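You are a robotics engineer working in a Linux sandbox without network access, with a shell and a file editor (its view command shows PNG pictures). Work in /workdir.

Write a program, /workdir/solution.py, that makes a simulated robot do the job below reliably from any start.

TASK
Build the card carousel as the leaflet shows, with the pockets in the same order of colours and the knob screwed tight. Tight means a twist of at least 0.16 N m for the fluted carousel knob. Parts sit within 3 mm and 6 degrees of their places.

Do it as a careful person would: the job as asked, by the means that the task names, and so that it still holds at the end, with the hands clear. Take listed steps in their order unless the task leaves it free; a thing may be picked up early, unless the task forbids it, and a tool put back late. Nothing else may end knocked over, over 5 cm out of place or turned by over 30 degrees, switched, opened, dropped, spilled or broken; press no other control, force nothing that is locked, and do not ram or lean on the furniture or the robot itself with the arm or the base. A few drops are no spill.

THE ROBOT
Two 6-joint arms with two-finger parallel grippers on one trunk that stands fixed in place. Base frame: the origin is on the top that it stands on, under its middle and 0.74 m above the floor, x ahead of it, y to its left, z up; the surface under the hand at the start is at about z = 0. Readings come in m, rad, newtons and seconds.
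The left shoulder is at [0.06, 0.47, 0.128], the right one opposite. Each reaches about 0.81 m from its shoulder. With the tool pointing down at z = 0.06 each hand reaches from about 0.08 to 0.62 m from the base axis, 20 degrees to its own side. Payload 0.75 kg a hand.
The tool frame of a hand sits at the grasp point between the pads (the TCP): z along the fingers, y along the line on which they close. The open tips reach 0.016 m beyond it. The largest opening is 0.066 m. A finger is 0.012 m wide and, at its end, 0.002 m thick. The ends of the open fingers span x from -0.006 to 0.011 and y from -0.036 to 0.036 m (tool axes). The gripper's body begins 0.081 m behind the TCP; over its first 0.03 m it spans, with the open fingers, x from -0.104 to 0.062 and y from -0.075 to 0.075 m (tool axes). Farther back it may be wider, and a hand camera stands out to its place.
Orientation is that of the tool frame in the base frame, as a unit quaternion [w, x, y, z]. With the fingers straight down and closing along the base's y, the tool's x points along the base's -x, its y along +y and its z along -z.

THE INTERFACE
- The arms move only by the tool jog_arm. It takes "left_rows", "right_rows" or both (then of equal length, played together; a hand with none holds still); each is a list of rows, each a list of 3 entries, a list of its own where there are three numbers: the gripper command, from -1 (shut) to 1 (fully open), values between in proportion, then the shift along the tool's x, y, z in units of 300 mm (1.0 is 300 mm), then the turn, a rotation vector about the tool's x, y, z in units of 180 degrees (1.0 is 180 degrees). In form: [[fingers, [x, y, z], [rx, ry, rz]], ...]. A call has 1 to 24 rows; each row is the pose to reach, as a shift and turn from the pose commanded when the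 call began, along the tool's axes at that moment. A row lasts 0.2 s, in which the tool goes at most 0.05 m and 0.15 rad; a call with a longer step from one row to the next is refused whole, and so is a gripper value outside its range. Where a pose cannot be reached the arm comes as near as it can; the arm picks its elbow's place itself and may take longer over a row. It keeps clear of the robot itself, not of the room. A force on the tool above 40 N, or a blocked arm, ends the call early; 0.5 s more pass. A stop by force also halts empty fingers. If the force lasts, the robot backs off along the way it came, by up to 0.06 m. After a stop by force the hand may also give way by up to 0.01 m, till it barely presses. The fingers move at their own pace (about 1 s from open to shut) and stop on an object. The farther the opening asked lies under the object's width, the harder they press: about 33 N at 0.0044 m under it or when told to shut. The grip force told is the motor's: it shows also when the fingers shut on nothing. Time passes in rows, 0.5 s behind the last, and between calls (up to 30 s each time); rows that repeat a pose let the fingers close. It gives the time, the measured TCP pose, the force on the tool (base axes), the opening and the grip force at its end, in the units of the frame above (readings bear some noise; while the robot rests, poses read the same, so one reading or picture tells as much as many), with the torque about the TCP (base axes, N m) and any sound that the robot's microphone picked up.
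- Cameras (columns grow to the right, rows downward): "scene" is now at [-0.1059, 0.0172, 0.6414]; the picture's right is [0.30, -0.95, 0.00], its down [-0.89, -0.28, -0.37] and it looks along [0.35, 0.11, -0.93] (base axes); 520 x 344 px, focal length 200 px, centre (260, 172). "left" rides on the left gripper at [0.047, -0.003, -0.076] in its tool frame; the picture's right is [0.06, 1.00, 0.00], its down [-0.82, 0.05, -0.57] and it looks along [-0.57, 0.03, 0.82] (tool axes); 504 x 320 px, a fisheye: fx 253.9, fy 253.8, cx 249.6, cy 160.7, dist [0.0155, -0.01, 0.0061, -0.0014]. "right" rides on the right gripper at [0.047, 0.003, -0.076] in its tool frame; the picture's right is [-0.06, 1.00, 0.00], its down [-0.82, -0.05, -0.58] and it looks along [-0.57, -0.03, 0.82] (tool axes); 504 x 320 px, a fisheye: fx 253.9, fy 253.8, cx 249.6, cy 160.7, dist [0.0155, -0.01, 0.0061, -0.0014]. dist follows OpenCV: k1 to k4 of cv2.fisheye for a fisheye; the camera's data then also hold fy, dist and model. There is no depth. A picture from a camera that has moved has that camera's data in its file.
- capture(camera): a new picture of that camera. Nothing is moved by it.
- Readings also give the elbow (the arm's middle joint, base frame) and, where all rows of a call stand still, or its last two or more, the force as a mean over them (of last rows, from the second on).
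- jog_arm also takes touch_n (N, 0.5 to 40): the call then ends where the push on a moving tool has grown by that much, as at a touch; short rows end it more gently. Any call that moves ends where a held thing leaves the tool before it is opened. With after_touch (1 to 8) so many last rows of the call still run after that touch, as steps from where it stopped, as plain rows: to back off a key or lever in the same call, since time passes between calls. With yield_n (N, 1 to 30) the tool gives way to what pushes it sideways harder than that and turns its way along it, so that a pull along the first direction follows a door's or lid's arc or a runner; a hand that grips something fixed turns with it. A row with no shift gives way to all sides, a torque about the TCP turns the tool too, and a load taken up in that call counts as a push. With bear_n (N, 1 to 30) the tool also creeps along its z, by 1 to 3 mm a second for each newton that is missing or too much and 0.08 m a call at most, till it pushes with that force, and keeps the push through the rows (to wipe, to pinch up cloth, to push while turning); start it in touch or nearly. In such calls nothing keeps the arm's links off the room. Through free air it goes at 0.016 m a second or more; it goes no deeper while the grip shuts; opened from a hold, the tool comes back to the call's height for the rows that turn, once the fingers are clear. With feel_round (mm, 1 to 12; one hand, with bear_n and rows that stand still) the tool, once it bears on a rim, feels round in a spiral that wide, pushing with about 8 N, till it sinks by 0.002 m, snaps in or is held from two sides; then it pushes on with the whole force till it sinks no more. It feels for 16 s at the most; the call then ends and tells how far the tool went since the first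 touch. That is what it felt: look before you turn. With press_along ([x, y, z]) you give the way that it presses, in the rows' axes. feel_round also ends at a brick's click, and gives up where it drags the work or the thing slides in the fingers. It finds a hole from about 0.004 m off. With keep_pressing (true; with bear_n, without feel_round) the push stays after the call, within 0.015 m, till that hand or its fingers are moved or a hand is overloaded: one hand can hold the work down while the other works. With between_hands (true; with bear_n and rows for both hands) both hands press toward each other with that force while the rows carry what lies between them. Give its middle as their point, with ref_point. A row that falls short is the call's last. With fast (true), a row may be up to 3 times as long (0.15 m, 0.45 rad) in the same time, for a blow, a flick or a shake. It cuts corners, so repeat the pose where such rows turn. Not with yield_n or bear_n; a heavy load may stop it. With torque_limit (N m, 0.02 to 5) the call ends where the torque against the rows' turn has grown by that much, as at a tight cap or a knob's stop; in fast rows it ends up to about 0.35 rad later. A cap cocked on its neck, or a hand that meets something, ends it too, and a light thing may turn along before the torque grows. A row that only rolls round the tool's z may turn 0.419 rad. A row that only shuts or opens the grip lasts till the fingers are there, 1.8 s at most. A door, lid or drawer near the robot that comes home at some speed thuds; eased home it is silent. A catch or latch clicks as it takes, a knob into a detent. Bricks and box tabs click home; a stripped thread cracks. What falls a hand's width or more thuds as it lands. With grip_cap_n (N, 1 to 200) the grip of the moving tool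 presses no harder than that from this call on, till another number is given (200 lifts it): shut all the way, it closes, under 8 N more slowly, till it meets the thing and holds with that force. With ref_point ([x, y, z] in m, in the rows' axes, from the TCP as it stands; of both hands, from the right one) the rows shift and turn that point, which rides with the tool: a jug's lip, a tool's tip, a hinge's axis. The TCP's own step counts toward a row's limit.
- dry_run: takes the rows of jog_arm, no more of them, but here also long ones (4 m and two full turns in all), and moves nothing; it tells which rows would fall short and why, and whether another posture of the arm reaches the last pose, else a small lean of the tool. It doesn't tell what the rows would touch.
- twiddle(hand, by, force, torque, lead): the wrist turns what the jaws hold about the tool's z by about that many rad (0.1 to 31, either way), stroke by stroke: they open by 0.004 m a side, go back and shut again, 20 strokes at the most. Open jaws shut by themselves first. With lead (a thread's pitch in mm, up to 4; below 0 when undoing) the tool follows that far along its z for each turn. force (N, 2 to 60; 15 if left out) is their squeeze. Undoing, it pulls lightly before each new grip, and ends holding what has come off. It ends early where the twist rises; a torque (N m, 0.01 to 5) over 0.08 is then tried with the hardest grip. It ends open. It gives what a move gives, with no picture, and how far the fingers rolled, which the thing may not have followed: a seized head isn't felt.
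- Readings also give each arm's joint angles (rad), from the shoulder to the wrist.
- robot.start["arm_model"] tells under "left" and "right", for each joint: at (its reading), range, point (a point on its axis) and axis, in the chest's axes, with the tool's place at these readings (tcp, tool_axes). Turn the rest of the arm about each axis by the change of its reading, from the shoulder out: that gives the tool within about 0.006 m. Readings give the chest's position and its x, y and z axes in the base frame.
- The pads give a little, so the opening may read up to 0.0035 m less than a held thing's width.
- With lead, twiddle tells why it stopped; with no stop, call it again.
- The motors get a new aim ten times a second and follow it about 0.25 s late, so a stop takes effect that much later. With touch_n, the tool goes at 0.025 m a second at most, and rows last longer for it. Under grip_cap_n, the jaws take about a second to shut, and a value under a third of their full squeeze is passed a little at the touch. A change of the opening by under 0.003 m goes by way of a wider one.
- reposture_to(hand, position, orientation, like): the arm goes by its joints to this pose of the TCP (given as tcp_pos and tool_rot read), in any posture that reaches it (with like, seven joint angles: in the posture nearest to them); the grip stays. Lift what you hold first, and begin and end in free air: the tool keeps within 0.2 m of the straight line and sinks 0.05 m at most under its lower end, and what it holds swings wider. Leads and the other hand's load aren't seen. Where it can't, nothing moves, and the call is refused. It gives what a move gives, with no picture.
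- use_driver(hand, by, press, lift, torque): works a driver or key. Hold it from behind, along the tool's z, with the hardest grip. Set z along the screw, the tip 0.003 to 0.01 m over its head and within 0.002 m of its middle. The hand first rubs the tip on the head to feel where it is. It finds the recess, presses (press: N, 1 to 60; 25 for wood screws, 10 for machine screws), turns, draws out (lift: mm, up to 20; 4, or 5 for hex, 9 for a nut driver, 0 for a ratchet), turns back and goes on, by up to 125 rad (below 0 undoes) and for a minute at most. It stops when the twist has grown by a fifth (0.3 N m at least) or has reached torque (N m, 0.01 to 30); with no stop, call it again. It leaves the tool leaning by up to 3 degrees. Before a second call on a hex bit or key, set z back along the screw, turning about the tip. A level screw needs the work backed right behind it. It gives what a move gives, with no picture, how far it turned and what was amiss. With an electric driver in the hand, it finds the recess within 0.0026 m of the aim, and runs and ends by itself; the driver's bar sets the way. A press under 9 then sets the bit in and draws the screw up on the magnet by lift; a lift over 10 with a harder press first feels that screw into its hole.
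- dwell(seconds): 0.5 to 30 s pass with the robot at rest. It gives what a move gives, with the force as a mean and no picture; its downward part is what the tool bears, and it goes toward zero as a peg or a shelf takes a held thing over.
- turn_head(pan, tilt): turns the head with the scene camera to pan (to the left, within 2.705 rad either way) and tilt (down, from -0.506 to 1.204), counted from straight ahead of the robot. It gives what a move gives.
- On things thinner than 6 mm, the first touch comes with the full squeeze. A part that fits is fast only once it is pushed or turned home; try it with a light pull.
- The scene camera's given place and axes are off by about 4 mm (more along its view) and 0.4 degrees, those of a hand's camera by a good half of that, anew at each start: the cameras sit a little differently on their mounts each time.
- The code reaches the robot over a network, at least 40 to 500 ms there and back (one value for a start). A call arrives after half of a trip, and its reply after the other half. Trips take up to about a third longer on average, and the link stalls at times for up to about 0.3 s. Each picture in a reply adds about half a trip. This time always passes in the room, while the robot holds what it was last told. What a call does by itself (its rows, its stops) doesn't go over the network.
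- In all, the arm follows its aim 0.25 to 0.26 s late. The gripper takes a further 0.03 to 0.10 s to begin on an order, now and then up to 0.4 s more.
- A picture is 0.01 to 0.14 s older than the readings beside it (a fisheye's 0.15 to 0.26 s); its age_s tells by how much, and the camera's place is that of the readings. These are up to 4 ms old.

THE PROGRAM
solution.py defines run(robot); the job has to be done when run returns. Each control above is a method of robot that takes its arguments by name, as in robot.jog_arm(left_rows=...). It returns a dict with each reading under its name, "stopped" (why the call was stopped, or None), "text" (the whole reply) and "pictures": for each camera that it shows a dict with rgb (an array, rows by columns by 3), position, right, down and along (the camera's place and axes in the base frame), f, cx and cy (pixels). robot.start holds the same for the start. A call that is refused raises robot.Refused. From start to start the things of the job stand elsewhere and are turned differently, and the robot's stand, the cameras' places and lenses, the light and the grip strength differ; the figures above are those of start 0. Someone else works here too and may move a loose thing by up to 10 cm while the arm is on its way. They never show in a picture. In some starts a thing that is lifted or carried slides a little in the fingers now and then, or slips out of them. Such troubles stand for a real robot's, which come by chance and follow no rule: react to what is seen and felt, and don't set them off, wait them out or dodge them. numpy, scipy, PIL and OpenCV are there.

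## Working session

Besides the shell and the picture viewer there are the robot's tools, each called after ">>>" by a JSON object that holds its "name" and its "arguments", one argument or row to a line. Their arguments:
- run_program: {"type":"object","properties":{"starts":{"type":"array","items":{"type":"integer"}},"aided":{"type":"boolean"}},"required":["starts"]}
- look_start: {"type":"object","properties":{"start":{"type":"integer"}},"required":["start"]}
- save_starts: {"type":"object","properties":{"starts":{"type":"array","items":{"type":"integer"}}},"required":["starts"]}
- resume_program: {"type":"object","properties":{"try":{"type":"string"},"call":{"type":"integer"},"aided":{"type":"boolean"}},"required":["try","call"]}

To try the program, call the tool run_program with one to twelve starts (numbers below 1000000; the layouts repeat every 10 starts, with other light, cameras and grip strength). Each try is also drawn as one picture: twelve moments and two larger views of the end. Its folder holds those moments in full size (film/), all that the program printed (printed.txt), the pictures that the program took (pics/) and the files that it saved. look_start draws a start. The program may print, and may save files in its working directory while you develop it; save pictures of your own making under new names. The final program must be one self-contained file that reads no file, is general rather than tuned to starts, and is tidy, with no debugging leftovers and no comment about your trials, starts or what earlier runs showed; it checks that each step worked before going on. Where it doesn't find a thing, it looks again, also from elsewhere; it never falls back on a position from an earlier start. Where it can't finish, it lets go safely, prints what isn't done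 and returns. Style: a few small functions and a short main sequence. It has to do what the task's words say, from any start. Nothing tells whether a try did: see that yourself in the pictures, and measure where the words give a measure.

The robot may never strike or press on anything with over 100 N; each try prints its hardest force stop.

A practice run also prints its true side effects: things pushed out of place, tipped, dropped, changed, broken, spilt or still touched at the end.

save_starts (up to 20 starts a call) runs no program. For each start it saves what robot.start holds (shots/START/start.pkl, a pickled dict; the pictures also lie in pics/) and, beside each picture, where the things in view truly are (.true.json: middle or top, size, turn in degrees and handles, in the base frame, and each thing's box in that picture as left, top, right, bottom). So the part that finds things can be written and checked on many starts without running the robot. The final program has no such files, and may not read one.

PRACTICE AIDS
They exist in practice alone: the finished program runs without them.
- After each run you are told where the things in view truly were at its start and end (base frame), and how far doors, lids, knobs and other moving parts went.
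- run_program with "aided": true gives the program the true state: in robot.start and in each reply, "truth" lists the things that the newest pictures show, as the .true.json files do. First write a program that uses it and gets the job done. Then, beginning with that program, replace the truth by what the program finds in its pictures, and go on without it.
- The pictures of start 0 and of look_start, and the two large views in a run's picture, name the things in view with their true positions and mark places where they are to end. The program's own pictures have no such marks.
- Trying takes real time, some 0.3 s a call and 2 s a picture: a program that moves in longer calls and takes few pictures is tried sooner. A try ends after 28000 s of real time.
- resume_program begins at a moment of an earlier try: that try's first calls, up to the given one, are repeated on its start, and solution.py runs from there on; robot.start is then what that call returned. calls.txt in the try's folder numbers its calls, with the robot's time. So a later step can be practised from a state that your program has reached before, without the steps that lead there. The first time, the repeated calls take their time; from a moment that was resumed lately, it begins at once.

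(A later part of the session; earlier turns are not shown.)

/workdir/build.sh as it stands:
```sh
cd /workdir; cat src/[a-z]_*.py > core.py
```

```bash
cd /workdir; cat src/c_arm.py src/d_bench.py
```

```text
# ---------------------------------------------------------------- the arms

JOINTS = [0, 1, 3, 4, 5, 6]  # the third entry of the joint readings is not a joint
UPPER_ARM, FOREARM, WRIST = np.array([0.06, 0, 0.3]), 0.3, 0.1997
EASY_STRETCH, FULL_STRETCH = 0.59, 0.602
DOWN = pose(turn=(0, np.pi, 0))


def lead(q, way):
    """How far each joint must be aimed beyond q, against the arm's weight and, going this way, its friction."""
    reach = 0.306 * np.sin(q[1] + 0.2) + FOREARM * np.sin(q[1] + q[2])
    return np.array([0, 3 - 56 * reach, -6, 0, 0, 0]) / 1000 + way * np.array([2, 4 + 35 * reach, 8, 1.5, 3, 2]) / 1000


class Arm:
    """One arm. Its joints are soft, stick, and read wrong by a degree or two; it learns all three."""

    def __init__(self, robot, side):
        self.robot, self.side = robot, side
        model = robot.start['arm_model'][side]
        self.shoulder = np.add(model['point'][1], robot.start['chest position'])
        self.limits = np.array(model['range'])[JOINTS].T
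        self.trim = np.zeros(6)
        self.error, self.error_doubt = np.zeros(6), np.eye(6) * (1.5 * DEG) ** 2
        self.error_at_post = self.error, self.error_doubt  # the same two, as measured over the bare post
        self.mount, self.grip, self.aim = CAMERA_MOUNT[side], 1.0, None
        self.holds = self.grasp = None  # the held part's name, and the grasp used on it
        self.hold = self.sure_hold = None  # its pose in the tool frame: as last seen, and as last seen clearly
        self.read(robot.start)

    def read(self, reply):
        self.reply, self.gap = reply, reply[self.side + '_finger_gap']
        turn = Rotation.from_quat(np.roll(reply[self.side + '_tool_rot'], -1)).as_matrix()
        self.q = self.joints(pose(reply[self.side + '_tcp_pos'], turn))

    def forward(self, q):
        return (pose(self.shoulder, (0, 0, q[0])) @ pose(turn=(0, q[1], 0)) @ pose(UPPER_ARM, (0, q[2], 0))
                @ pose((0, 0, FOREARM), (0, 0, q[3])) @ pose(turn=(0, q[4], 0)) @ pose((0, 0, WRIST), (0, 0, q[5])))

    def stretch(self, T):
        """From the shoulder to the wrist, at a tool pose."""
        return carry(T, np.array([0, 0, -WRIST])) - self.shoulder

    def joints(self, T):
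        """The joint angles for a tool pose, elbow up."""
        (x, y, z), upper, bend = self.stretch(T), norm(UPPER_ARM), np.arctan2(UPPER_ARM[0], UPPER_ARM[2])
        far = min(norm([x, y, z]), upper + FOREARM - 1e-6)
        slope, waist = np.arctan2(np.hypot(x, y), z), np.arctan2(y, x)
        shoulder = slope - np.arccos((upper ** 2 + far ** 2 - FOREARM ** 2) / (2 * upper * far)) - bend
        fore = slope + np.arccos((FOREARM ** 2 + far ** 2 - upper ** 2) / (2 * FOREARM * far))
        rest = Rotation.from_euler('ZY', (waist, fore)).inv() * Rotation.from_matrix(T[:3, :3])
        return np.r_[waist, shoulder, fore - shoulder, rest.as_euler('ZYZ')]

    def reserve(self, T):
        """How far the joints are from their limits at a tool pose (rad); below 0 where it is out of reach."""
        q = self.joints(T)
        return -1 if norm(self.stretch(T)) > FULL_STRETCH else np.min([q - self.limits[0], self.limits[1] - q])

    def eased(self, T, pivot=None):
        """The pose, leaned outward (about the pivot, else on the spot) as far as needed to be within easy reach."""
        across, pivot = unit(np.cross(T[:3, 3] - self.shoulder, (0, 0, 1))), T[:3, 3] if pivot is None else pivot
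        for lean in range(40):
            leaned = pose(pivot, across * lean * DEG) @ pose(-pivot) @ T
            if norm(self.stretch(leaned)) < EASY_STRETCH:
                break
        return leaned

    def lifted(self, T, height):
        """The pose raised, and drawn away from the arm's own base if it is close to that."""
        out = T[:2, 3] - self.shoulder[:2]
        return self.eased(flat(*unit(out) * np.clip(0.22 - norm(out), 0, height / 2), height) @ T)

    @property
    def tool(self):
        return self.forward(self.q + self.error)

    @property
    def held(self):
        return self.tool @ self.hold

    def settle(self):
        """Aims the arm afresh where it stands: at the start, and after a call that fell short."""
        self.aim = self.forward(self.q + lead(self.q, 0) + self.trim)
        x, y, z, w = Rotation.from_matrix(self.aim[:3, :3]).as_quat().tolist()
        try:
            self.read(self.robot.reposture_to(hand=self.side, position=self.aim[:3, 3].tolist(), orientation=[w, x, y, z],
                                              like=self.reply[self.side + '_joint angles']))
        except self.robot.Refused:
            self.aim = self.forward(self.q)

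    def rows(self, aims):
        steps = [twist(inv(self.aim) @ aim) for aim in aims]
        return {self.side + '_rows': [[self.grip, (s[:3] / 0.3).tolist(), (s[3:] / np.pi).tolist()] for s in steps]}

    def play_rows(self, aims, **options):
        for i in range(0, len(aims), 24):
            try:
                self.read(self.robot.jog_arm(**self.rows(aims[i:i + 24]), **options))
                fault = self.reply['stopped'] or 'out of reach' in self.reply['text'] and 'out of reach'
            except self.robot.Refused as refusal:
                fault = str(refusal)
            if fault:
                self.settle()
                raise Trouble(f'the {self.side} arm fell short: {fault}')
            self.aim = aims[i:i + 24][-1]

    def sweep(self, q, goal, pace):
        """Joint angles from q to a tool pose, evenly in bearing, reach, height and the tool's turn."""
        if self.reserve(goal) < 0:
            raise Trouble(f'the {self.side} arm cannot reach {goal[:3, 3].round(3)}')
        start, end = self.forward(q), self.joints(goal)
        count = int(max(norm((goal - start)[:3, 3]) / pace, (abs(end - q)[[0, 5]].sum()) / (3 * pace),
                        abs(end - q).max() / (3 * pace))) + 1
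        ends = [T[:3, 3] - self.shoulder for T in (start, goal)]
        polar = np.array([(np.arctan2(y, x), np.hypot(x, y), z) for x, y, z in ends])
        path = []
        for part in np.arange(1, count) / count:
            T, (bearing, reach, height) = self.forward(q + part * (end - q)), np.dot((1 - part, part), polar)
            T[:3, 3] = self.shoulder + (reach * np.cos(bearing), reach * np.sin(bearing), height)
            path.append(self.joints(T) if self.reserve(T) >= 0 else q + part * (end - q))
        return path + [end]

    def path(self, goals, pace):
        """The joint readings along a way through the goals."""
        path = [self.q + self.error]
        for goal in goals:
            path += self.sweep(path[-1], goal, pace)
        return np.array(path) - self.error

    def allows(self, *goals):
        """Would the robot, which keeps well clear of its own body, go through these poses?"""
        try:
            aims = [self.forward(q) for q in self.path(goals, 0.3)[1:]]
            return 'fall short' not in self.robot.dry_run(**self.rows(aims[-24:]))['text']
        except (Trouble, self.robot.Refused):
            return False

    def move(self, *goals, pace=0.028, free=True, wiggle=0.0):
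        """Moves the tool through the goals, leading each joint by its friction; the wrist may circle as it goes."""
        path = self.path(goals, pace)
        way, aims, end = np.zeros(6), [], path[-1]
        for i, (last, q) in enumerate(zip(path, path[1:])):
            way = np.where(abs(q - last) > 0.0003, np.sign(q - last), way) * (abs(path - self.q).max(0) > 0.001)
            circling = wiggle * np.array([0, 0, 0, np.sin(0.8 * i) / max(0.5, np.sin(q[4])), np.cos(0.8 * i), 0])
            aims.append(self.forward(q + lead(q, way) + self.trim + circling))
        self.play_rows(aims + aims[-1:] * 2 + [self.forward(end + lead(end, 0) + self.trim)])
        self.error_doubt = self.error_doubt + np.eye(6) * (0.3 * DEG) ** 2 * abs(end - path[0]).sum()
        self.trim += 0.3 * free * abs(way) * (end - self.q).clip(-0.008, 0.008)

    def centre(self, point, target, tolerance=0.35 * MM):
        """Brings a point that rides with the tool over a target, by small steps of the wrist alone."""
        wrist = np.eye(6)[3:5]
        for _ in range(8):
            place = lambda step: carry(self.forward(self.q + self.error + step), point)[:2]
            miss = target[:2] - place(0)
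            if norm(miss) < tolerance:
                break
            step = np.linalg.solve(np.array([place(1e-4 * d) - place(0) for d in wrist]).T * 1e4, miss) @ wrist
            self.play_rows([self.forward(self.joints(self.aim) + step.clip(-0.01, 0.01))] * 2)
        return norm(target[:2] - carry(self.tool, point)[:2])

    def look(self, screens=()):
        picture = self.robot.capture(camera=self.side)['pictures'][self.side]
        view = View(picture, self.tool @ self.mount)
        view.screens = fingers_at(self.tool, self.gap) + list(screens)
        return view

    def locate(self, view, shape, T, wide):
        """Fits a standing shape; None if it isn't there. Its seeming tilt and height tell how wrong the joints read."""
        tool, q = self.tool, self.q + self.error
        J = np.array([twist(inv(T) @ self.forward(q + d) @ inv(tool) @ T) for d in 1e-6 * np.eye(6)]).T * 1e6
        doubt = slack(15 if wide else 4, *((0.3, 0.05) if on_table(T) else (4, 4)), 3) + J @ self.error_doubt @ J.T
        starts, reach, count, least = (spun(shape, T, 45, 4), 45, 5, 0.4) if wide else ([T], 6, 2, 0.5)
        found, share, left = fit(view, RIM if shape is FOOT else shape, starts, doubt, reach, count)
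        if share < least:
            return None
        if shape is FOOT and not self.holds:
            found, left = lean_to_post(view, found, left)
        gain = -self.error_doubt @ J.T @ inv(doubt)
        self.error = self.error + gain @ twist(inv(T) @ found)
        self.error_doubt = self.error_doubt - gain @ (doubt - left) @ gain.T
        return self.tool @ inv(tool) @ found

    def fingers(self, gap, force=15):
        """Sets the opening (0 grips, with that force) and returns the opening reached."""
        self.grip = float(np.clip(gap / 0.033 - 1, -1, 1))
        self.play_rows([self.aim] * 3, grip_cap_n=force)
        return self.gap

    def turn(self, angle):
        """Rolls the tool alone, clockwise from above; returns the twist that it then exerts."""
        count = int(abs(angle) / 0.4) + 1
        self.play_rows([self.aim @ flat(0, 0, 0, angle * min(1, i / count)) for i in range(1, count + 2)])
        return self.reply[self.side + '_torque'][2]

    def press(self, depth):
        """Aims the soft arm lower, so that it presses with about a newton for each millimetre."""
        self.play_rows([raised(self.aim, -depth)])

    def polar(self, bearing, reach, height, roll=0.0):
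        """A tool-down pose, given from the shoulder."""
        return flat(*self.shoulder[:2], 0, bearing) @ flat(reach, 0, height, -roll) @ DOWN


# ---------------------------------------------------------------- the bench: what stands where

PARTS = ('foot', *COLOURS, 'hub', 'ring', 'knob')
STEPS = ('ring', 'hub', 'green', 'blue', 'yellow', 'red', 'knob')
ROUND = ('red', 'yellow', 'blue', 'green')  # the leaflet's view from above, anticlockwise
SEATS = {'foot': np.eye(4), 'ring': flat(0, 0, RING_SEAT), 'hub': flat(0, 0, HUB_SEAT), 'knob': flat(0, 0, KNOB_SEAT),
         **{name: flat(0, 0, POCKET_SEAT, k * 90 * DEG) @ flat(0, POCKET_RADIUS) for k, name in enumerate(ROUND)}}
TRAVEL_HEIGHT, SWING_REACH = 0.21, 0.26


def hand_at(tool, gap):
    return fingers_at(tool, gap) + [(PALM, tool)]


class Bench:
    """The two arms, where the loose things stand, and what is built on the foot."""

    def __init__(self, robot):
        self.robot, self.places, self.built, self.thread_left = robot, {}, [], THREAD_LENGTH
        self.plot = None  # where the carousel is to stand
        self.arms = [Arm(robot, side) for side in ('left', 'right')]
        self.body = [(MAST, np.eye(4))] + [(ARM_BASE, flat(*arm.shoulder[:2])) for arm in self.arms]

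    def seat(self, name):
        return raised(SEATS[name], self.thread_left * (name == 'knob'))

    def things(self, *but):
        places = {**self.places, **{name: self.places['foot'] @ self.seat(name) for name in self.built}}
        return self.body + [(SHAPES[name], T) for name, T in places.items() if name not in but]

    def nearest_arm(self, name):
        return min(self.arms, key=lambda arm: norm(arm.shoulder[:2] - self.places[name][:2, 3]))

    def rating(self, arm, tool, gap, *but):
        """How good a tool pose is (below 0: of no use): clear of everything first, then easy for the arm."""
        if arm.reserve(tool) < 0.06:
            return -1
        ease = 1 - 0.05 * abs(arm.joints(tool)[5]) - (1 + tool[2, 2])
        return min(0.025, clearance(hand_at(tool, gap), self.things(*but))) * ease

    def route(self, arm, goal):
        """Up and clear of the arm's own base, round it, out and down."""
        goal = arm.eased(goal)
        start, end = arm.joints(arm.tool), arm.joints(goal)
        high = [arm.lifted(T, max(0, TRAVEL_HEIGHT - T[2, 3])) for T in (arm.tool, goal)]
        swing = [arm.polar(q[0], SWING_REACH, T[2, 3], q[5]) for q, T in zip((start, end), high)]
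        return [high[0], *(swing if abs(start[0] - end[0]) > 0.35 else ()), high[1], goal]

    def park(self, but=None):
        for arm in self.arms:
            if arm is not but and norm(arm.tool[:2, 3] - arm.shoulder[:2] - (SWING_REACH, 0)) > 0.03:
                arm.move(*self.route(arm, arm.polar(0, SWING_REACH, 0.26)))

    def travel(self, arm, goal):
        self.park(but=arm)
        arm.move(*self.route(arm, goal))

    def survey(self, wanted):
        """Finds the carousel and the loose parts with the scene camera."""
        self.park()
        view = View(self.robot.capture(camera='scene')['pictures']['scene'])
        view.screens = self.body
        if 'leaflet' not in self.places:
            self.places['leaflet'] = find_leaflet(view)
        view.screens = self.things(*PARTS)
        for name in (name for name in PARTS if name not in self.built):
            found = self.find_carousel(view) if name == 'foot' and self.built else find_part(view, name)
            if found is not None:
                self.places[name] = upright(found)
                view.screens = self.things(*(n for n in PARTS[PARTS.index(name) + 1:] if n not in self.built))
            elif name in (wanted, 'foot') and on_table(self.places.get(name, np.eye(4))):
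                raise Trouble(f'the {name} is not to be seen')

    def find_carousel(self, view):
        shape = Shape([carry(self.seat(name), solid * MM) / MM for name in ['foot'] + self.built
                       for solid in SHAPES[name].solids], symmetry=360 if 'hub' in self.built else 0)
        pockets = {name: likeness(view, name) for name in self.built if name in COLOURS}
        colours = lambda T: sum(colour_match(view, like, POCKET, T @ SEATS[name]) for name, like in pockets.items())
        for reach, span, least in ((6, 20, 0.7), (40, 180, 0.4)):
            found, share, _ = fit(view, shape, spun(shape, self.places['foot'], span, 10), ON_TABLE, reach, 6)
            note('carousel', reach, round(share, 2))
            if share > least:
                return max((found @ flat(0, 0, 0, k * 90 * DEG) for k in range(4)), key=colours)

    def see(self, arm, view, name, shape, rough):
        """Fits a standing shape in a hand's picture and notes its place."""
        T = self.places[name]
        for wide in (False, True)[rough:]:
            found = arm.locate(view, shape, T, wide)
            if found is not None:
                if not shape.symmetry:
                    found = found @ flat(0, 0, 0, yaw_of(T) - yaw_of(found))
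                self.places[name] = upright(found) if on_table(T) else found
                return found
        self.places[name] = upright(T)
        raise Trouble(f'the {name} is not where it was')

    def see_stand(self, arm, view, rough=False):
        view.screens += self.things(arm.holds, 'foot', 'hub' if 'hub' in self.built else None)
        return self.see(arm, view, 'foot', STAND if 'hub' in self.built else FOOT, rough)
```

```bash
cd /workdir; cat src/e_job.py; cat dev/hooks.py
```

```text
# ---------------------------------------------------------------- picking and placing

Grasp = namedtuple('Grasp', 'pose width opening squeeze')
# For each shape: height of the fingertips on it, its width there, the opening to approach with (m), the squeeze (N).
GRIPS = {FOOT: (0.062, 0.010, 0.034, 30), RING: (0.002, 0.031, 0.050, 20), HUB: (0.046, 0.0236, 0.044, 30),
         POCKET: (0.010, 0.0339, 0.050, 20), KNOB: (0.010, 0.0308, 0.046, 25)}
GRIP_YAWS = {HUB: range(45, 360, 90), POCKET: (0, 180)}
TIPS = flat(3.6 * MM, 0, 16.4 * MM)  # the middle of the fingers' ends, in the tool frame


def grasps(shape, leans=(0,)):
    """Grasps from above. The pads' middle lies beside the roll axis; the knob has to lie on that axis."""
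    return [Grasp(flat(0, 0, GRIPS[shape][0], yaw * DEG) @ DOWN @ pose(turn=(0, lean * DEG, 0)) @ inv(TIPS)
                  @ flat(TIPS[0, 3] * (shape is KNOB), 0), *GRIPS[shape][1:])
            for lean in leans for yaw in GRIP_YAWS.get(shape, range(0, 360, 15))]


def pinches():
    """Grasps on a pocket's end wall, for where the hand has no room across the pocket."""
    return [Grasp(pose(MM * np.array([x, y, z]), (lean * DEG, 0, 0)) @ flat(0, 0, 0, yaw * DEG) @ DOWN @ inv(TIPS), 0.0021, 0.02, 25)
            for y, z, lean in ((7.5, 26, 0), (7.5, 26, -10), (11.5, 28.5, 10)) for x in (-47, 47) for yaw in (90, -90)]


def usable(bench, arm, name, options):
    """Those of the grasps that keep clear of everything and that the robot allows, best first."""
    ratings = [bench.rating(arm, bench.places[name] @ G.pose, G.opening, name) for G in options]
    for i in sorted(np.flatnonzero(np.array(ratings) > 0), key=lambda i: -ratings[i]):
        tool = bench.places[name] @ options[i].pose
        near = [flat(x * MM, y * MM) @ tool for x, y in ((7, 0), (0, 7), (-7, 0), (0, -7))]
        if arm.reserve(arm.eased(raised(tool, 0.2))) > 0 and arm.allows(*bench.route(arm, tool), *near):
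            yield options[i]


def has_part(arm):
    return arm.holds and max(0.5 * MM, arm.grasp.width - 5 * MM) < arm.gap < arm.grasp.width + 3 * MM


def check_hold(arm, view):
    """Finds how the held part lies in the fingers; it may have slid, turned, or swung about the pads."""
    shape = SHAPES[arm.holds]
    if not has_part(arm):
        raise Trouble(f'the {arm.holds} has slipped out')
    moved = lambda hold, slide, swing, yaw: (arm.tool @ pose((0, 0, slide * MM), (0, swing * DEG, 0)) @ hold
                                             @ flat(0, 0, 0, yaw * DEG))
    turns = [(0, 0)] + [(4, 0), (-4, 0)] * (shape is POCKET) + [(0, 4), (0, -4)] * (shape is HUB)
    starts = [moved(arm.sure_hold, slide, *turn) for slide in np.arange(-15, 22, 1.5) for turn in turns]
    starts += [moved(arm.hold, 0, swing, yaw) for swing in range(-8, 9, 4) for yaw in range(-12, 13, 4) if shape is HUB]
    doubt = slack(0.7, 1, 1.5, 2)
    found, share, _ = max(fit(view, shape, starts, doubt, 1), fit(view, shape, [arm.held], doubt, 4, 2),
                          key=lambda f: f[1])
    note('  hold', round(share, 2), twist(inv(arm.grasp.pose @ inv(arm.tool) @ found)) * [1e3, 1e3, 1e3, 57, 57, 57])
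    if share < (0.5 if shape is RING else 0.33):
        raise Trouble(f'the {arm.holds} has turned in the fingers')
    arm.hold = inv(arm.tool) @ found
    if shape.symmetry and share > 0.55:
        arm.sure_hold = arm.hold
    view.screens += [(shape, found)]
    return view


def pick(bench, arm, name, grasp):
    """Comes down on a part in stages, looking at each, then grips and lifts it."""
    shape, G, place = SHAPES[name], grasp.pose, bench.places[name]
    above = shape.points[:, 2].max() - (G @ TIPS)[2, 3]
    arm.fingers(grasp.opening)
    bench.travel(arm, arm.eased(raised(place @ G, above + 0.05) @ flat(0.02, 0), place[:3, 3]))
    for i, height in enumerate((above + 0.012, max(0.004, above - 0.02), 0)):
        seen = bench.see(arm, arm.look(bench.things(name)), name, shape, i == 0)
        arm.move(arm.eased(raised(seen @ G, height)))
    arm.move(seen @ G)
    arm.centre(np.zeros(3), (seen @ G)[:3, 3], 0.7 * MM)
    arm.holds, arm.grasp = name, grasp
    arm.hold = arm.sure_hold = inv(arm.tool) @ seen
    arm.fingers(0, grasp.squeeze)
    note('gap', arm.gap, twist(G @ arm.hold) * 1000)
    if not has_part(arm):
        raise Trouble(f'the grip on the {name} failed')
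    arm.move(arm.lifted(arm.tool, 0.03))


def let_go(arm):
    arm.holds = None
    arm.fingers(max(arm.gap, arm.grasp.width) + 0.012)
    arm.move(arm.eased(raised(arm.tool, 0.03)))


def put_down(bench, arm, xy):
    """Stands the held part on the table, turned as suits the hand best."""
    name, now = arm.holds, arm.held
    spots = [flat(*xy, 0, yaw_of(now) + turn * DEG) for turn in ((0,) if name == 'foot' else (0, 45, -45, 90, -90))]
    spot = max(spots, key=lambda T: bench.rating(arm, T @ inv(arm.hold), arm.gap + 0.012, name))
    above = raised(spot, 0.03) @ inv(arm.hold)
    if room(bench.things(name), np.linspace(now[:2, 3], xy, 30)).min() > FOOT_RADIUS + 0.004:
        arm.move(above)
    else:
        bench.travel(arm, above)
    arm.move(raised(spot, 0.003) @ inv(arm.hold))
    arm.move(raised(spot, -0.002) @ inv(arm.hold), free=False)
    bench.places[name] = spot
    let_go(arm)


def room(things, spots):
    """How far each spot on the table is from the nearest of the things."""
    points = np.vstack([carry(T, shape.points) for shape, T in things])
    return cKDTree(points[points[:, 2] < 0.15, :2]).query(spots)[0]


def free_spot(bench, arm, name):
    """A roomy spot on the arm's side of the table, not far from the part's place."""
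    spots = np.mgrid[0.04:0.25:0.01, 0.17:0.33:0.01].reshape(2, -1).T * (1, np.sign(arm.shoulder[1]))
    space = np.minimum(room(bench.things(name), spots), norm(spots - bench.plot, axis=1) - CAROUSEL_RADIUS)
    space -= abs(SHAPES[name].points[:, :2]).max()
    return spots[np.argmax(space.clip(max=0.045) - 0.05 * norm(spots - bench.places[name][:2, 3], axis=1))]


def shift(bench, name, xy=None):
    """Stands a part elsewhere. The hand may lean to get at it."""
    arm = bench.nearest_arm(name)
    for options in (grasps(SHAPES[name], (0, 15, -15, 30, -30)), pinches() * (name in COLOURS)):
        for grasp in usable(bench, arm, name, options):
            pick(bench, arm, name, grasp)
            put_down(bench, arm, free_spot(bench, arm, name) if xy is None else xy)
            return bench.survey(name)
    raise Trouble(f'the {name} cannot be got at')


def set_foot(bench):
    """Stands the foot where both arms reach it and the carousel has room; clears parts out of its way.

    It moves one thing at a time, and returns True when there is none left to move.
    """
    here = bench.places['foot'][:2, 3]
    spots = np.r_[[here], np.mgrid[0.16:0.245:0.005, -0.05:0.055:0.005].reshape(2, -1).T]
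    reach = np.max([norm(spots - arm.shoulder[:2], axis=1) for arm in bench.arms], axis=0)
    space = {name: room([(SHAPES[name], T)], spots) - (FOOT_RADIUS if name in ('ring', 'hub') else CAROUSEL_RADIUS)
             for name, T in bench.places.items() if name in STEPS}
    fixed = room(bench.things(*PARTS), spots) - CAROUSEL_RADIUS
    cost = ((reach - 0.5).clip(0) + 3 * (reach - 0.52).clip(0) + 0.3 * (0.04 - fixed).clip(0) + 5 * (0.018 - fixed).clip(0)
            + sum(0.3 * (0.035 - s).clip(0, 0.03) + 0.025 * (s < 0.008) for s in space.values()))
    best = np.argmin(cost + 0.015 * (spots != here).any(1))
    note('foot', here * 1000, spots[best] * 1000, cost[[0, best]] * 1000, {n: round(s[best] * 1000) for n, s in space.items() if s[best] < 0.04})
    bench.plot = spots[best]
    in_the_way = [name for name in space if space[name][best] < 0.008]
    if in_the_way:
        shift(bench, in_the_way[0])
    elif best:
        shift(bench, 'foot', bench.plot)
    return not (in_the_way or best)


# ---------------------------------------------------------------- building

ON_POST = ('ring', 'hub')
PITCH, ROLL_RANGE = 1.25 * MM, 2.7
SEATED_TWIST, LEAST_TWIST, FULL_TWIST = 0.16, 0.28, 0.35  # N m as read, with some 0.05 of the wrist's friction


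def entry_height(name):
    """How far above its seat a part first meets the post or its tongue."""
    return (TONGUE_TOP if name in COLOURS else POST_TOP) - SEATS[name][2, 3]


def seat_rating(bench, arm, name, seat, hold):
    tool = bench.places['foot'] @ seat @ inv(hold)
    return min(bench.rating(arm, raised(tool, h), GRIPS[SHAPES[name]][1] + 0.012, name, 'foot', 'hub', 'ring')
               for h in (0, entry_height(name) + 0.004))


def sight(bench, arm, seat, rough=False):
    """Looks at the held part, if any, and at the seat; returns the seat's pose."""
    view = arm.look()
    return bench.see_stand(arm, check_hold(arm, view) if arm.holds else view, rough) @ seat


def approach(bench, arm, name, seat, hold):
    """Comes down over a seat. A held ring or hub hides the post, so the empty hand has been here before it."""
    over = lambda T, height: arm.eased(raised(T, entry_height(name) + height) @ inv(hold), T[:3, 3])
    bench.travel(arm, over(bench.places['foot'] @ seat, 0.042))
    if arm.holds in ON_POST:
        arm.error, arm.error_doubt = arm.error_at_post
    arm.move(over(sight(bench, arm, seat, rough=True), 0.014))
    target = sight(bench, arm, seat)
    arm.error_at_post = arm.error, arm.error_doubt
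    return target


def line_up(bench, arm, seat, target):
    """Brings the held part's hole just over the post or tongue; returns the seat's pose."""
    entry, hole = entry_height(arm.holds), np.array([0, -11.45 * MM * (arm.holds in COLOURS), 0])
    arm.move(raised(target, entry + 0.005) @ inv(arm.hold))
    for _ in range(4):
        arm.centre(carry(arm.hold, hole), carry(target, hole))
        target = sight(bench, arm, seat)
        miss = carry(inv(target) @ arm.held, hole) - hole
        note('lined up', (miss - (0, 0, entry)) * 1000, rotvec(inv(target) @ arm.held) / DEG)
        if norm(miss[:2]) < 0.7 * MM:
            break
    return target


def lower(arm, target, end):
    """Lowers the held part in short steps, till it is so high over the target or goes no farther."""
    height = lambda: (arm.held - target)[2, 3]
    goal = height()
    while end + 1.5 * MM < height() < goal + 7 * MM and has_part(arm):
        goal = max(goal - 0.013, min(end, goal - 0.003))
        arm.move(raised(target, goal) @ inv(arm.hold), pace=0.008, free=False)
        note('  lag', round((height() - goal) * 1000, 1))


def thread_on(bench, arm, seat):
    """Puts the held part a little way on the post or tongue, and checks that it has gone on."""
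    name, entry = arm.holds, entry_height(arm.holds)
    target = approach(bench, arm, name, seat, arm.hold)
    for _ in range(3):
        bench.places[name] = target = line_up(bench, arm, seat, target)
        lower(arm, raised(arm.held, (target - arm.held)[2, 3]), entry - 6 * MM)
        target = sight(bench, arm, seat)
        offset = (inv(target) @ arm.held)[:3, 3]
        note('stage', (offset - (0, 0, entry)) * 1000)
        if offset[2] < entry - 2 * MM and norm(offset[:2]) < 3 * MM:
            return target
    raise Trouble(f'the {name} has not gone on')


def insert(bench, arm, seat):
    """Takes the held part down to its seat; the knob, till its thread has taken."""
    target = thread_on(bench, arm, seat)
    if arm.holds == 'knob':
        return arm.turn(min(2, ROLL_RANGE - arm.q[5]))
    if arm.holds == 'hub':  # its bore would catch on the shoulder under the thread
        arm.move(raised(target, entry_height('hub') - 0.022) @ inv(arm.hold), pace=0.0006, free=False, wiggle=0.012)
    lower(arm, target, 0)


def check_seat(bench, arm, name, seat):
    """Does the part sit in its place, now that the hand is off it? If not, it is a loose part again."""
    for _ in range(3):
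        view = arm.look()
        place = bench.see_stand(arm, view) @ seat
        view.screens = fingers_at(arm.tool, arm.gap) + bench.things(name)
        starts = [raised(place, height) for height in np.arange(0, entry_height(name) + 0.003, 0.002)]
        starts += spun(HUB, place, 45, 3) if name == 'hub' else []
        found, share, _ = fit(view, SHAPES[name], starts, slack(1.5, 1.5, 2, 2), 2)
        note('left', round(share, 2), twist(inv(place) @ found) * 1000)
        if share > 0.45 and norm((found - place)[:3, 3]) < (6 if name in ON_POST else 3.5) * MM:
            return
        arm.move(arm.eased(raised(arm.tool, 0.025)))
    bench.places[name] = found if share > 0.45 else upright(place)
    raise Trouble(f'the {name} does not sit in its place')


def plan(bench, name, seats):
    """An arm and a grasp that suit the part both where it stands and on its seat; None if there is none."""
    for arm in sorted(bench.arms, key=lambda arm: arm is not bench.nearest_arm(name)):
        for grasp in usable(bench, arm, name, grasps(SHAPES[name])):
            if any(seat_rating(bench, arm, name, seat, inv(grasp.pose)) > 0 for seat in seats):
                return arm, grasp


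def turn_seats(bench, name):
    """Sets the hub's arms askew to the robot; gives each colour the arm of the hub that lies nearest to it."""
    foot = bench.places['foot']
    if name == 'hub':
        bench.places['foot'] = flat(*foot[:2, 3], 0, 45 * DEG)
    elif bench.built[-1:] == ['hub']:
        far = lambda T: sum(norm((T @ SEATS[n])[:2, 3] - bench.nearest_arm(n).shoulder[:2]) ** 2
                            for n in COLOURS if n in bench.places)
        bench.places['foot'] = min((foot @ flat(0, 0, 0, k * 90 * DEG) for k in range(4)), key=far)


def mount(bench, name):
    turn_seats(bench, name)
    seats = [SEATS[name] @ flat(0, 0, 0, yaw) for yaw in np.arange(0, 359 * DEG, SHAPES[name].symmetry or 15 * DEG)]
    chosen = plan(bench, name, seats) or shift(bench, name) or plan(bench, name, seats)
    if not chosen:
        raise Trouble(f'no grasp suits the {name}')
    arm, grasp = chosen
    best_seat = lambda hold: max(seats, key=lambda seat: seat_rating(bench, arm, name, seat, hold))
    arm.fingers(grasp.opening)
    if name in ON_POST and on_table(bench.places[name]):
        approach(bench, arm, name, best_seat(inv(grasp.pose)), inv(grasp.pose))
    pick(bench, arm, name, grasp)
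    check_hold(arm, arm.look())
    arm.sure_hold = arm.hold
    seat = best_seat(arm.hold)
    insert(bench, arm, seat)
    let_go(arm)
    if name != 'knob':
        check_seat(bench, arm, name, seat)
    del bench.places[name]
    bench.built.append(name)


def stroke(bench, arm):
    """One stroke of the wrist with the knob in the fingers; True once the knob is tight."""
    pressed, twists = 0.003, [0]
    arm.press(pressed)
    while arm.q[5] < ROLL_RANGE and np.mean(twists[-2:]) < FULL_TWIST and sum(t > SEATED_TWIST for t in twists) < 16:
        seated = twists[-1] > SEATED_TWIST
        if seated and pressed < 0.008:
            arm.press(0.008 - pressed)
            pressed = 0.008
        angle = min(0.04 if seated else 0.25 if bench.thread_left < PITCH else 1.4, ROLL_RANGE + 0.05 - arm.q[5])
        twists.append(arm.turn(angle))
        bench.thread_left = max(0, bench.thread_left - angle * PITCH / (2 * np.pi))
    arm.press(-pressed)
    note('stroke', round(bench.thread_left * 1000, 1), [round(t, 2) for t in twists[-12:]], arm.gap)
    return np.mean(twists[-2:]) > LEAST_TWIST


def tighten(bench):
    """Screws the knob down, stroke by stroke, till the twist shows that it is tight."""
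    _, width, opening, squeeze = GRIPS[KNOB]
    over = [arm for arm in bench.arms if norm((arm.tool - bench.places['foot'])[:2, 3]) < 0.02]
    arm = over[0] if over else bench.nearest_arm('foot')
    on_knob = lambda stand: max((stand @ bench.seat('knob') @ G.pose for G in grasps(KNOB)), key=lambda T: T[:3, 0] @ arm.tool[:3, 0])
    arm.grasp = grasps(KNOB)[0]
    arm.fingers(opening)
    if not over:
        bench.travel(arm, raised(on_knob(bench.places['foot']), 0.05))
        arm.move(raised(on_knob(bench.see_stand(arm, arm.look(), rough=True)), 0.025))
    for _ in range(12):
        arm.turn(0.1 - ROLL_RANGE - arm.q[5])
        for _ in range(3):
            goal = on_knob(bench.see_stand(arm, arm.look()))
            if abs(goal[2, 3] - arm.tool[2, 3]) < 2.5 * MM and arm.centre(np.zeros(3), goal[:3, 3], 0.6 * MM) < MM:
                break
            arm.move(goal)
        if arm.fingers(0, squeeze) < width / 2:
            bench.built.remove('knob')
            raise Trouble('the knob is not on the post')
        if abs(arm.gap - width) > 3 * MM:
            raise Trouble('the grip on the knob failed')
        tight = stroke(bench, arm)
        arm.fingers(opening)
        if tight:
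            return arm.move(arm.eased(raised(arm.tool, 0.03)))
    raise Trouble('the knob does not come tight')


def recover(bench):
    """Empties the hands."""
    for arm in bench.arms:
        if has_part(arm):
            put_down(bench, arm, bench.places['foot'][:2, 3] if arm.holds == 'foot' else free_spot(bench, arm, arm.holds))
        elif arm.grip == -1:
            let_go(arm)


def do_step(bench, name):
    """One step of the leaflet, tried afresh after any trouble; True if it is done."""
    for _ in range(6):
        try:
            recover(bench)
            bench.survey(name)
            if not bench.built:
                any(set_foot(bench) for _ in range(4))
            note('==', name, len(bench.robot.log))
            if name not in bench.built:
                mount(bench, name)
            if name == 'knob':
                tighten(bench)
            return True
        except Trouble as trouble:
            print('TROUBLE', len(bench.robot.log), trouble)
    return False


note = print
UPTO = 9


def run(robot):
    bench = Bench(robot)
    for arm in bench.arms:
        arm.mount = find_mount(robot.start['pictures'][arm.side], arm.side, arm.gap)[0]
        arm.settle()
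    robot.turn_head(pan=0, tilt=1.2)
    done = all(do_step(bench, name) for name in STEPS[:UPTO])
    recover(bench)
    bench.park()
    robot.capture(camera='scene')
    print('done', done)
"""dev wrapper: logs calls, state snapshots, records fits with overlays"""
import sys,pickle,traceback,time,copy,numpy as np,cv2
from devlib import Logged
BENCH=[]
def snap():
    if not BENCH: return None
    b=BENCH[-1]
    return copy.deepcopy(dict(bench={k:v for k,v in vars(b).items() if k not in('robot','arms','body')},
        arms=[{k:v for k,v in vars(a).items() if k not in('robot','reply')} for a in getattr(b,'arms',[])]))
def restore(core,robot,run,call):
    """state just before call+1 was sent"""
    S=pickle.load(open(run+'/states.pkl','rb'))[call+1]; L=pickle.load(open(run+'/log.pkl','rb'))
    robot.start={**L[0][2],**robot.start}
    b=core.Bench(robot); vars(b).update(S['bench'])
    for a,s in zip(b.arms,S['arms']): vars(a).update(s)
    return b
def wrap_run(core,robot,entry=None,out='.'):
    np.set_printoptions(precision=1,suppress=True,linewidth=200)
    states=[None]
    robot=Logged(robot,lambda:states.append(snap())); fits=[]; fit0=core.fit; init0=core.Bench.__init__
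    def init(self,r): BENCH.append(self); init0(self,r)
    def fit(view,shape,T,doubt,*a,**k):
        out=fit0(view,shape,T,doubt,*a,**k)
        if 'dist' in view.lens:
            idx=[i for i,(n,kk,r) in enumerate(robot.log) if n=='capture' and any(p is view.lens for p in r['pictures'].values())]
            nm=lambda s:([n for n,v in vars(core).items() if v is s and n.isupper()]+['ALL'])[0]
            fits.append(dict(call=idx[-1] if idx else 0,shape=nm(shape),prior=T[len(T)//2],doubt=doubt,args=(a,k),T=out[0],share=out[1],camera=view.camera,
                 screens=[(nm(s),P) for s,P in view.screens],pixels=view.outline(shape,out[0])[1]))
        return out
    core.fit=fit; core.Bench.__init__=init
    import io; buf=io.StringIO(); core.note=lambda *a: print(*a,file=buf); core.print=lambda *a:(print(*a),print(*a,file=buf))  # redirect
    try: (entry or core.run)(robot)
    except Exception: print(traceback.format_exc()[-1500:])
    finally:
        core.fit=fit0; core.Bench.__init__=init0
        open(out+'/notes.txt','w').write(buf.getvalue())
        if out=='.': robot.save(); pickle.dump(fits,open('fits.pkl','wb'))
        pickle.dump(states+[snap()],open(out+'/states.pkl','wb'))
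class Replay:
    def __init__(s,run,upto=10**9):
        s.L=pickle.load(open(run+'/log.pkl','rb'))[:upto+1]; s.start=s.L[0][2]; s.i=0; s.Refused=KeyError
    def __getattr__(s,n):
        def f(**k):
            s.i+=1; assert s.L[s.i][0]==n,(s.i,n); return s.L[s.i][2]
        return f
```

```bash
cd /workdir; cat dev/dev_solution.py; cat dev/summ.py; sh build.sh; cp dev/dev_solution.py solution.py; ls runs | tail -5
```

```text
import sys; sys.path[:0]=['/workdir/dev','/workdir']
import core,hooks
def run(robot): hooks.wrap_run(core,robot)
"""summ.py RUNPREFIX : short digest of printed.txt"""
import sys,glob
for d in sorted(glob.glob('runs/'+sys.argv[1]+'*')):
    t=open(d+'/notes.txt').read().split('\n'); keys=tuple(sys.argv[2:]) or ('TROUBLE','done','Traceback','  File','the ')
    print('#',d); step=''
    for l in t:
        if l.startswith('=='): step=l.split()[1]
        if l.startswith(keys): print('  ',step,l[:170])
029_start43
030_start47
030_start50
030_start55
030_start56
```

>>> {"name": "run_program", "arguments": {
  "starts": [30,31,32,33,34,35,36,37,38,39]
}}

```text
start 30: the program ran to its end; ended at 923 s after 503 calls; force stops 0; side effects: none; picture: runs/031_start30/film.png
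truly, at the start (base frame, m): carousel foot middle [0.239, -0.035, 0.057], turned -19.0 degrees; white thrust ring middle [0.168, -0.173, 0.004], turned 40.0 degrees; grey carousel hub middle [0.053, 0.266, 0.035], turned 79.0 degrees; red card pocket middle [0.066, -0.099, 0.025], turned 84.0 degrees; yellow card pocket middle [0.196, 0.356, 0.025], turned -125.0 degrees; blue card pocket middle [0.204, 0.102, 0.025], turned 163.0 degrees; green card pocket middle [0.17, -0.274, 0.025], turned 120.0 degrees; fluted carousel knob middle [0.048, -0.229, 0.014], turned 28.0 degrees; leaflet middle [0.46, 0.045, 0.133], turned -87.0 degrees
truly, at the end (base frame, m): carousel foot middle [0.193, -0.016, 0.057], turned -94.0 degrees; white thrust ring middle [0.193, -0.016, 0.026], turned -31.0 degrees; grey carousel hub middle [0.193, -0.016, 0.066], turned -24.0 degrees; red card pocket middle [0.168, -0.071, 0.064], turned -24.0 degrees; yellow card pocket middle [0.247, -0.041, 0.064], turned 64.0 degrees; blue card pocket middle [0.218, 0.037, 0.064], turned 155.0 degrees; green card pocket middle [0.138, 0.008, 0.064], turned -114.0 degrees; fluted carousel knob middle [0.193, -0.016, 0.115], turned -57.0 degrees
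done True

start 31: the program ran to its end; ended at 864 s after 478 calls; force stops 0; side effects: none; picture: runs/031_start31/film.png
truly, at the start (base frame, m): carousel foot middle [0.122, 0.093, 0.057], turned 92.0 degrees; white thrust ring middle [0.157, 0.222, 0.004], turned -164.0 degrees; grey carousel hub middle [0.214, -0.126, 0.035], turned 9.0 degrees; red card pocket middle [0.247, 0.214, 0.025], turned -101.0 degrees; yellow card pocket middle [0.242, -0.281, 0.025], turned 43.0 degrees; blue card pocket middle [0.06, -0.167, 0.025], turned 40.0 degrees; green card pocket middle [0.196, 0.341, 0.025], turned 169.0 degrees; fluted carousel knob middle [0.095, 0.223, 0.014], turned 138.0 degrees
truly, at the end (base frame, m): carousel foot middle [0.186, 0.023, 0.057], turned 75.0 degrees; white thrust ring middle [0.186, 0.023, 0.026], turned 160.0 degrees; grey carousel hub middle [0.186, 0.022, 0.066], turned 25.0 degrees; red card pocket middle [0.161, 0.076, 0.064], turned -155.0 degrees; yellow card pocket middle [0.132, -0.003, 0.064], turned -64.0 degrees; blue card pocket middle [0.212, -0.031, 0.064], turned 25.0 degrees; green card pocket middle [0.24, 0.048, 0.064], turned 116.0 degrees; fluted carousel knob middle [0.186, 0.023, 0.115], turned 117.0 degrees
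TROUBLE 229 the yellow is not where it was
done True

start 32: the program ran to its end; ended at 1056 s after 568 calls; force stops 0; side effects: none; picture: runs/031_start32/film.png
truly, at the start (base frame, m): carousel foot middle [0.164, -0.053, 0.057], turned -43.0 degrees; white thrust ring middle [0.29, -0.251, 0.004], turned -36.0 degrees; grey carousel hub middle [0.063, 0.257, 0.035], turned 176.0 degrees; red card pocket middle [0.078, -0.238, 0.025], turned 122.0 degrees; yellow card pocket middle [0.261, 0.379, 0.025], turned 161.0 degrees; blue card pocket middle [0.151, 0.124, 0.025], turned 130.0 degrees; green card pocket middle [0.134, -0.345, 0.025], turned -165.0 degrees; fluted carousel knob middle [-0.017, -0.253, 0.014], turned 155.0 degrees; leaflet middle [0.48, -0.005, 0.133], turned -99.0 degrees
truly, at the end (base frame, m): carousel foot middle [0.174, -0.013, 0.057], turned -73.0 degrees; white thrust ring middle [0.174, -0.013, 0.026], turned -113.0 degrees; grey carousel hub middle [0.174, -0.013, 0.066], turned 106.0 degrees; red card pocket middle [0.191, -0.07, 0.064], turned 16.0 degrees; yellow card pocket middle [0.232, 0.004, 0.064], turned 105.0 degrees; blue card pocket middle [0.158, 0.044, 0.064], turned -164.0 degrees; green card pocket middle [0.117, -0.03, 0.064], turned -73.0 degrees; fluted carousel knob middle [0.174, -0.013, 0.115], turned 81.0 degrees
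TROUBLE 38 the foot is not where it was
done True

start 33: the program ran to its end; ended at 835 s after 465 calls; force stops 0; side effects: none; picture: runs/031_start33/film.png
truly, at the start (base frame, m): carousel foot middle [0.186, 0.058, 0.057], turned -10.0 degrees; white thrust ring middle [0.204, -0.337, 0.004], turned -40.0 degrees; grey carousel hub middle [0.064, 0.304, 0.035], turned -61.0 degrees; red card pocket middle [0.202, -0.136, 0.025], turned 105.0 degrees; yellow card pocket middle [0.191, 0.298, 0.025], turned -92.0 degrees; blue card pocket middle [0.348, 0.278, 0.025], turned -90.0 degrees; green card pocket middle [0.057, -0.328, 0.025], turned -167.0 degrees; fluted carousel knob middle [0.05, -0.117, 0.014], turned -1.0 degrees
truly, at the end (base frame, m): carousel foot middle [0.189, 0.014, 0.057], turned -22.0 degrees; white thrust ring middle [0.19, 0.015, 0.026], turned -21.0 degrees; grey carousel hub middle [0.19, 0.014, 0.066], turned -53.0 degrees; red card pocket middle [0.226, -0.033, 0.064], turned 36.0 degrees; yellow card pocket middle [0.237, 0.05, 0.064], turned 126.0 degrees; blue card pocket middle [0.154, 0.062, 0.064], turned -143.0 degrees; green card pocket middle [0.142, -0.022, 0.064], turned -53.0 degrees; fluted carousel knob middle [0.189, 0.014, 0.115], turned -5.0 degrees
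TROUBLE 269 the red is not where it was
done True

start 34: the program ran to its end; ended at 810 s after 464 calls; force stops 0; side effects: none; picture: runs/031_start34/film.png
truly, at the start (base frame, m): carousel foot middle [0.145, -0.052, 0.057], turned 87.0 degrees; white thrust ring middle [0.314, 0.082, 0.004], turned -176.0 degrees; grey carousel hub middle [0.111, 0.271, 0.035], turned 161.0 degrees; red card pocket middle [0.308, -0.099, 0.025], turned -103.0 degrees; yellow card pocket middle [0.211, 0.089, 0.025], turned 25.0 degrees; blue card pocket middle [0.36, 0.321, 0.025], turned -72.0 degrees; green card pocket middle [0.097, -0.25, 0.025], turned -97.0 degrees; fluted carousel knob middle [0.009, -0.302, 0.014], turned -68.0 degrees; leaflet middle [0.487, -0.009, 0.133], turned -101.0 degrees
truly, at the end (base frame, m): carousel foot middle [0.173, -0.021, 0.057], turned 76.0 degrees; white thrust ring middle [0.174, -0.022, 0.026], turned 72.0 degrees; grey carousel hub middle [0.174, -0.022, 0.066], turned 123.0 degrees; red card pocket middle [0.206, -0.072, 0.064], turned 33.0 degrees; yellow card pocket middle [0.223, 0.011, 0.064], turned 123.0 degrees; blue card pocket middle [0.141, 0.029, 0.064], turned -147.0 degrees; green card pocket middle [0.124, -0.055, 0.064], turned -56.0 degrees; fluted carousel knob middle [0.173, -0.021, 0.115], turned -105.0 degrees
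done True

start 35: the program ran to its end; ended at 725 s after 334 calls; force stops 0; side effects: none; picture: runs/031_start35/film.png
truly, at the start (base frame, m): carousel foot middle [0.21, 0.004, 0.057], turned -179.0 degrees; white thrust ring middle [0.242, -0.209, 0.004], turned 31.0 degrees; grey carousel hub middle [0.006, 0.154, 0.035], turned 143.0 degrees; red card pocket middle [0.098, -0.263, 0.025], turned -155.0 degrees; yellow card pocket middle [0.232, 0.374, 0.025], turned -24.0 degrees; blue card pocket middle [0.176, 0.174, 0.025], turned -107.0 degrees; green card pocket middle [0.155, -0.139, 0.025], turned 146.0 degrees; fluted carousel knob middle [0.036, -0.096, 0.014], turned -9.0 degrees
truly, at the end (base frame, m): carousel foot middle [0.21, 0.004, 0.057], turned -179.0 degrees; grey carousel hub middle [0.21, 0.004, 0.066], turned -147.0 degrees; red card pocket middle [0.098, -0.263, 0.025], turned -155.0 degrees; yellow card pocket middle [0.236, 0.312, 0.025], turned -27.0 degrees; blue card pocket middle [0.178, 0.055, 0.064], turned -147.0 degrees; green card pocket middle [0.16, -0.028, 0.063], turned -57.0 degrees; fluted carousel knob middle [0.036, -0.096, 0.014], turned -9.0 degrees; leaflet middle [0.429, -0.102, 0.133], turned -89.0 degrees
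TROUBLE 211 no grasp suits the yellow
TROUBLE 237 no grasp suits the yellow
TROUBLE 261 no grasp suits the yellow
TROUBLE 277 the left arm fell short: stopped in row 5 (left hand): the held thing left the tool; the commanded pose is now the measured one
TROUBLE 308 no grasp suits the yellow
TROUBLE 334 no grasp suits the yellow
done False

start 36: the program ran to its end; ended at 772 s after 455 calls; force stops 0; side effects: none; picture: runs/031_start36/film.png
truly, at the start (base frame, m): carousel foot middle [0.129, 0.009, 0.057], turned -87.0 degrees; white thrust ring middle [-0.011, -0.168, 0.004], turned -157.0 degrees; grey carousel hub middle [0.032, 0.243, 0.035], turned 37.0 degrees; red card pocket middle [0.138, -0.152, 0.025], turned -77.0 degrees; yellow card pocket middle [0.315, 0.365, 0.025], turned 93.0 degrees; blue card pocket middle [0.203, 0.296, 0.025], turned 91.0 degrees; green card pocket middle [0.212, -0.28, 0.025], turned 149.0 degrees; fluted carousel knob middle [0.028, -0.26, 0.014], turned 39.0 degrees; leaflet middle [0.407, 0.011, 0.133], turned -83.0 degrees
truly, at the end (base frame, m): carousel foot middle [0.177, 0.008, 0.057], turned -166.0 degrees; white thrust ring middle [0.177, 0.008, 0.026], turned 149.0 degrees; grey carousel hub middle [0.177, 0.008, 0.066], turned -32.0 degrees; red card pocket middle [0.145, -0.043, 0.064], turned -32.0 degrees; yellow card pocket middle [0.228, -0.023, 0.064], turned 58.0 degrees; blue card pocket middle [0.209, 0.059, 0.064], turned 148.0 degrees; green card pocket middle [0.126, 0.04, 0.064], turned -122.0 degrees; fluted carousel knob middle [0.177, 0.008, 0.115], turned -68.0 degrees
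done True

start 37: the program ran to its end; ended at 811 s after 457 calls; force stops 0; side effects: none; picture: runs/031_start37/film.png
truly, at the start (base frame, m): carousel foot middle [0.193, -0.016, 0.057], turned -26.0 degrees; white thrust ring middle [0.08, -0.296, 0.004], turned -155.0 degrees; grey carousel hub middle [0.072, 0.272, 0.035], turned 53.0 degrees; red card pocket middle [0.029, -0.132, 0.025], turned -29.0 degrees; yellow card pocket middle [0.261, 0.291, 0.025], turned -34.0 degrees; blue card pocket middle [0.267, 0.174, 0.025], turned -60.0 degrees; green card pocket middle [0.263, -0.344, 0.025], turned -167.0 degrees; fluted carousel knob middle [0.188, -0.204, 0.014], turned 7.0 degrees; leaflet middle [0.446, -0.046, 0.133], turned -95.0 degrees
truly, at the end (base frame, m): carousel foot middle [0.196, -0.023, 0.057], turned -42.0 degrees; white thrust ring middle [0.196, -0.023, 0.026], turned -174.0 degrees; grey carousel hub middle [0.196, -0.023, 0.066], turned 30.0 degrees; red card pocket middle [0.225, -0.074, 0.064], turned 30.0 degrees; yellow card pocket middle [0.247, 0.007, 0.064], turned 120.0 degrees; blue card pocket middle [0.167, 0.029, 0.064], turned -150.0 degrees; green card pocket middle [0.144, -0.052, 0.064], turned -60.0 degrees; fluted carousel knob middle [0.196, -0.023, 0.115], turned 5.0 degrees
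done True

start 38: the program ran to its end; ended at 785 s after 455 calls; force stops 0; side effects: none; picture: runs/031_start38/film.png
truly, at the start (base frame, m): carousel foot middle [0.15, -0.042, 0.057], turned 70.0 degrees; white thrust ring middle [-0.056, 0.24, 0.004], turned 49.0 degrees; grey carousel hub middle [0.216, -0.272, 0.035], turned -15.0 degrees; red card pocket middle [0.205, 0.177, 0.025], turned -170.0 degrees; yellow card pocket middle [0.076, -0.315, 0.025], turned -106.0 degrees; blue card pocket middle [-0.006, -0.24, 0.025], turned -80.0 degrees; green card pocket middle [0.278, 0.325, 0.025], turned 94.0 degrees; fluted carousel knob middle [0.011, 0.162, 0.014], turned -154.0 degrees
truly, at the end (base frame, m): carousel foot middle [0.182, -0.013, 0.057], turned 63.0 degrees; white thrust ring middle [0.182, -0.014, 0.026], turned 74.0 degrees; grey carousel hub middle [0.182, -0.013, 0.066], turned 31.0 degrees; red card pocket middle [0.15, 0.038, 0.064], turned -149.0 degrees; yellow card pocket middle [0.131, -0.044, 0.064], turned -58.0 degrees; blue card pocket middle [0.212, -0.064, 0.064], turned 31.0 degrees; green card pocket middle [0.232, 0.018, 0.064], turned 121.0 degrees; fluted carousel knob middle [0.182, -0.013, 0.115], turned -169.0 degrees
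TROUBLE 187 the right arm fell short: stopped in row 9 (right hand): the held thing left the tool; the commanded pose is now the measured one
done True

start 39: the program ran to its end; ended at 798 s after 464 calls; force stops 0; side effects: none; picture: runs/031_start39/film.png
truly, at the start (base frame, m): carousel foot middle [0.106, -0.137, 0.057], turned 173.0 degrees; white thrust ring middle [0.178, -0.342, 0.004], turned -123.0 degrees; grey carousel hub middle [0.203, 0.11, 0.035], turned 54.0 degrees; red card pocket middle [0.25, -0.256, 0.025], turned -18.0 degrees; yellow card pocket middle [0.284, 0.291, 0.025], turned -6.0 degrees; blue card pocket middle [0.252, -0.112, 0.025], turned 168.0 degrees; green card pocket middle [0.056, -0.291, 0.025], turned 90.0 degrees; fluted carousel knob middle [-0.016, -0.178, 0.014], turned -38.0 degrees; leaflet middle [0.454, -0.096, 0.133], turned -94.0 degrees
truly, at the end (base frame, m): carousel foot middle [0.174, 0.012, 0.057], turned 148.0 degrees; white thrust ring middle [0.175, 0.013, 0.026], turned -113.0 degrees; grey carousel hub middle [0.174, 0.012, 0.066], turned 17.0 degrees; red card pocket middle [0.192, -0.045, 0.064], turned 17.0 degrees; yellow card pocket middle [0.231, 0.03, 0.064], turned 107.0 degrees; blue card pocket middle [0.157, 0.069, 0.064], turned -164.0 degrees; green card pocket middle [0.118, -0.006, 0.064], turned -72.0 degrees; fluted carousel knob middle [0.174, 0.012, 0.115], turned 158.0 degrees; leaflet middle [0.454, -0.096, 0.133], turned -94.0 degrees
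TROUBLE 15 the hub is not where it was
done True
```

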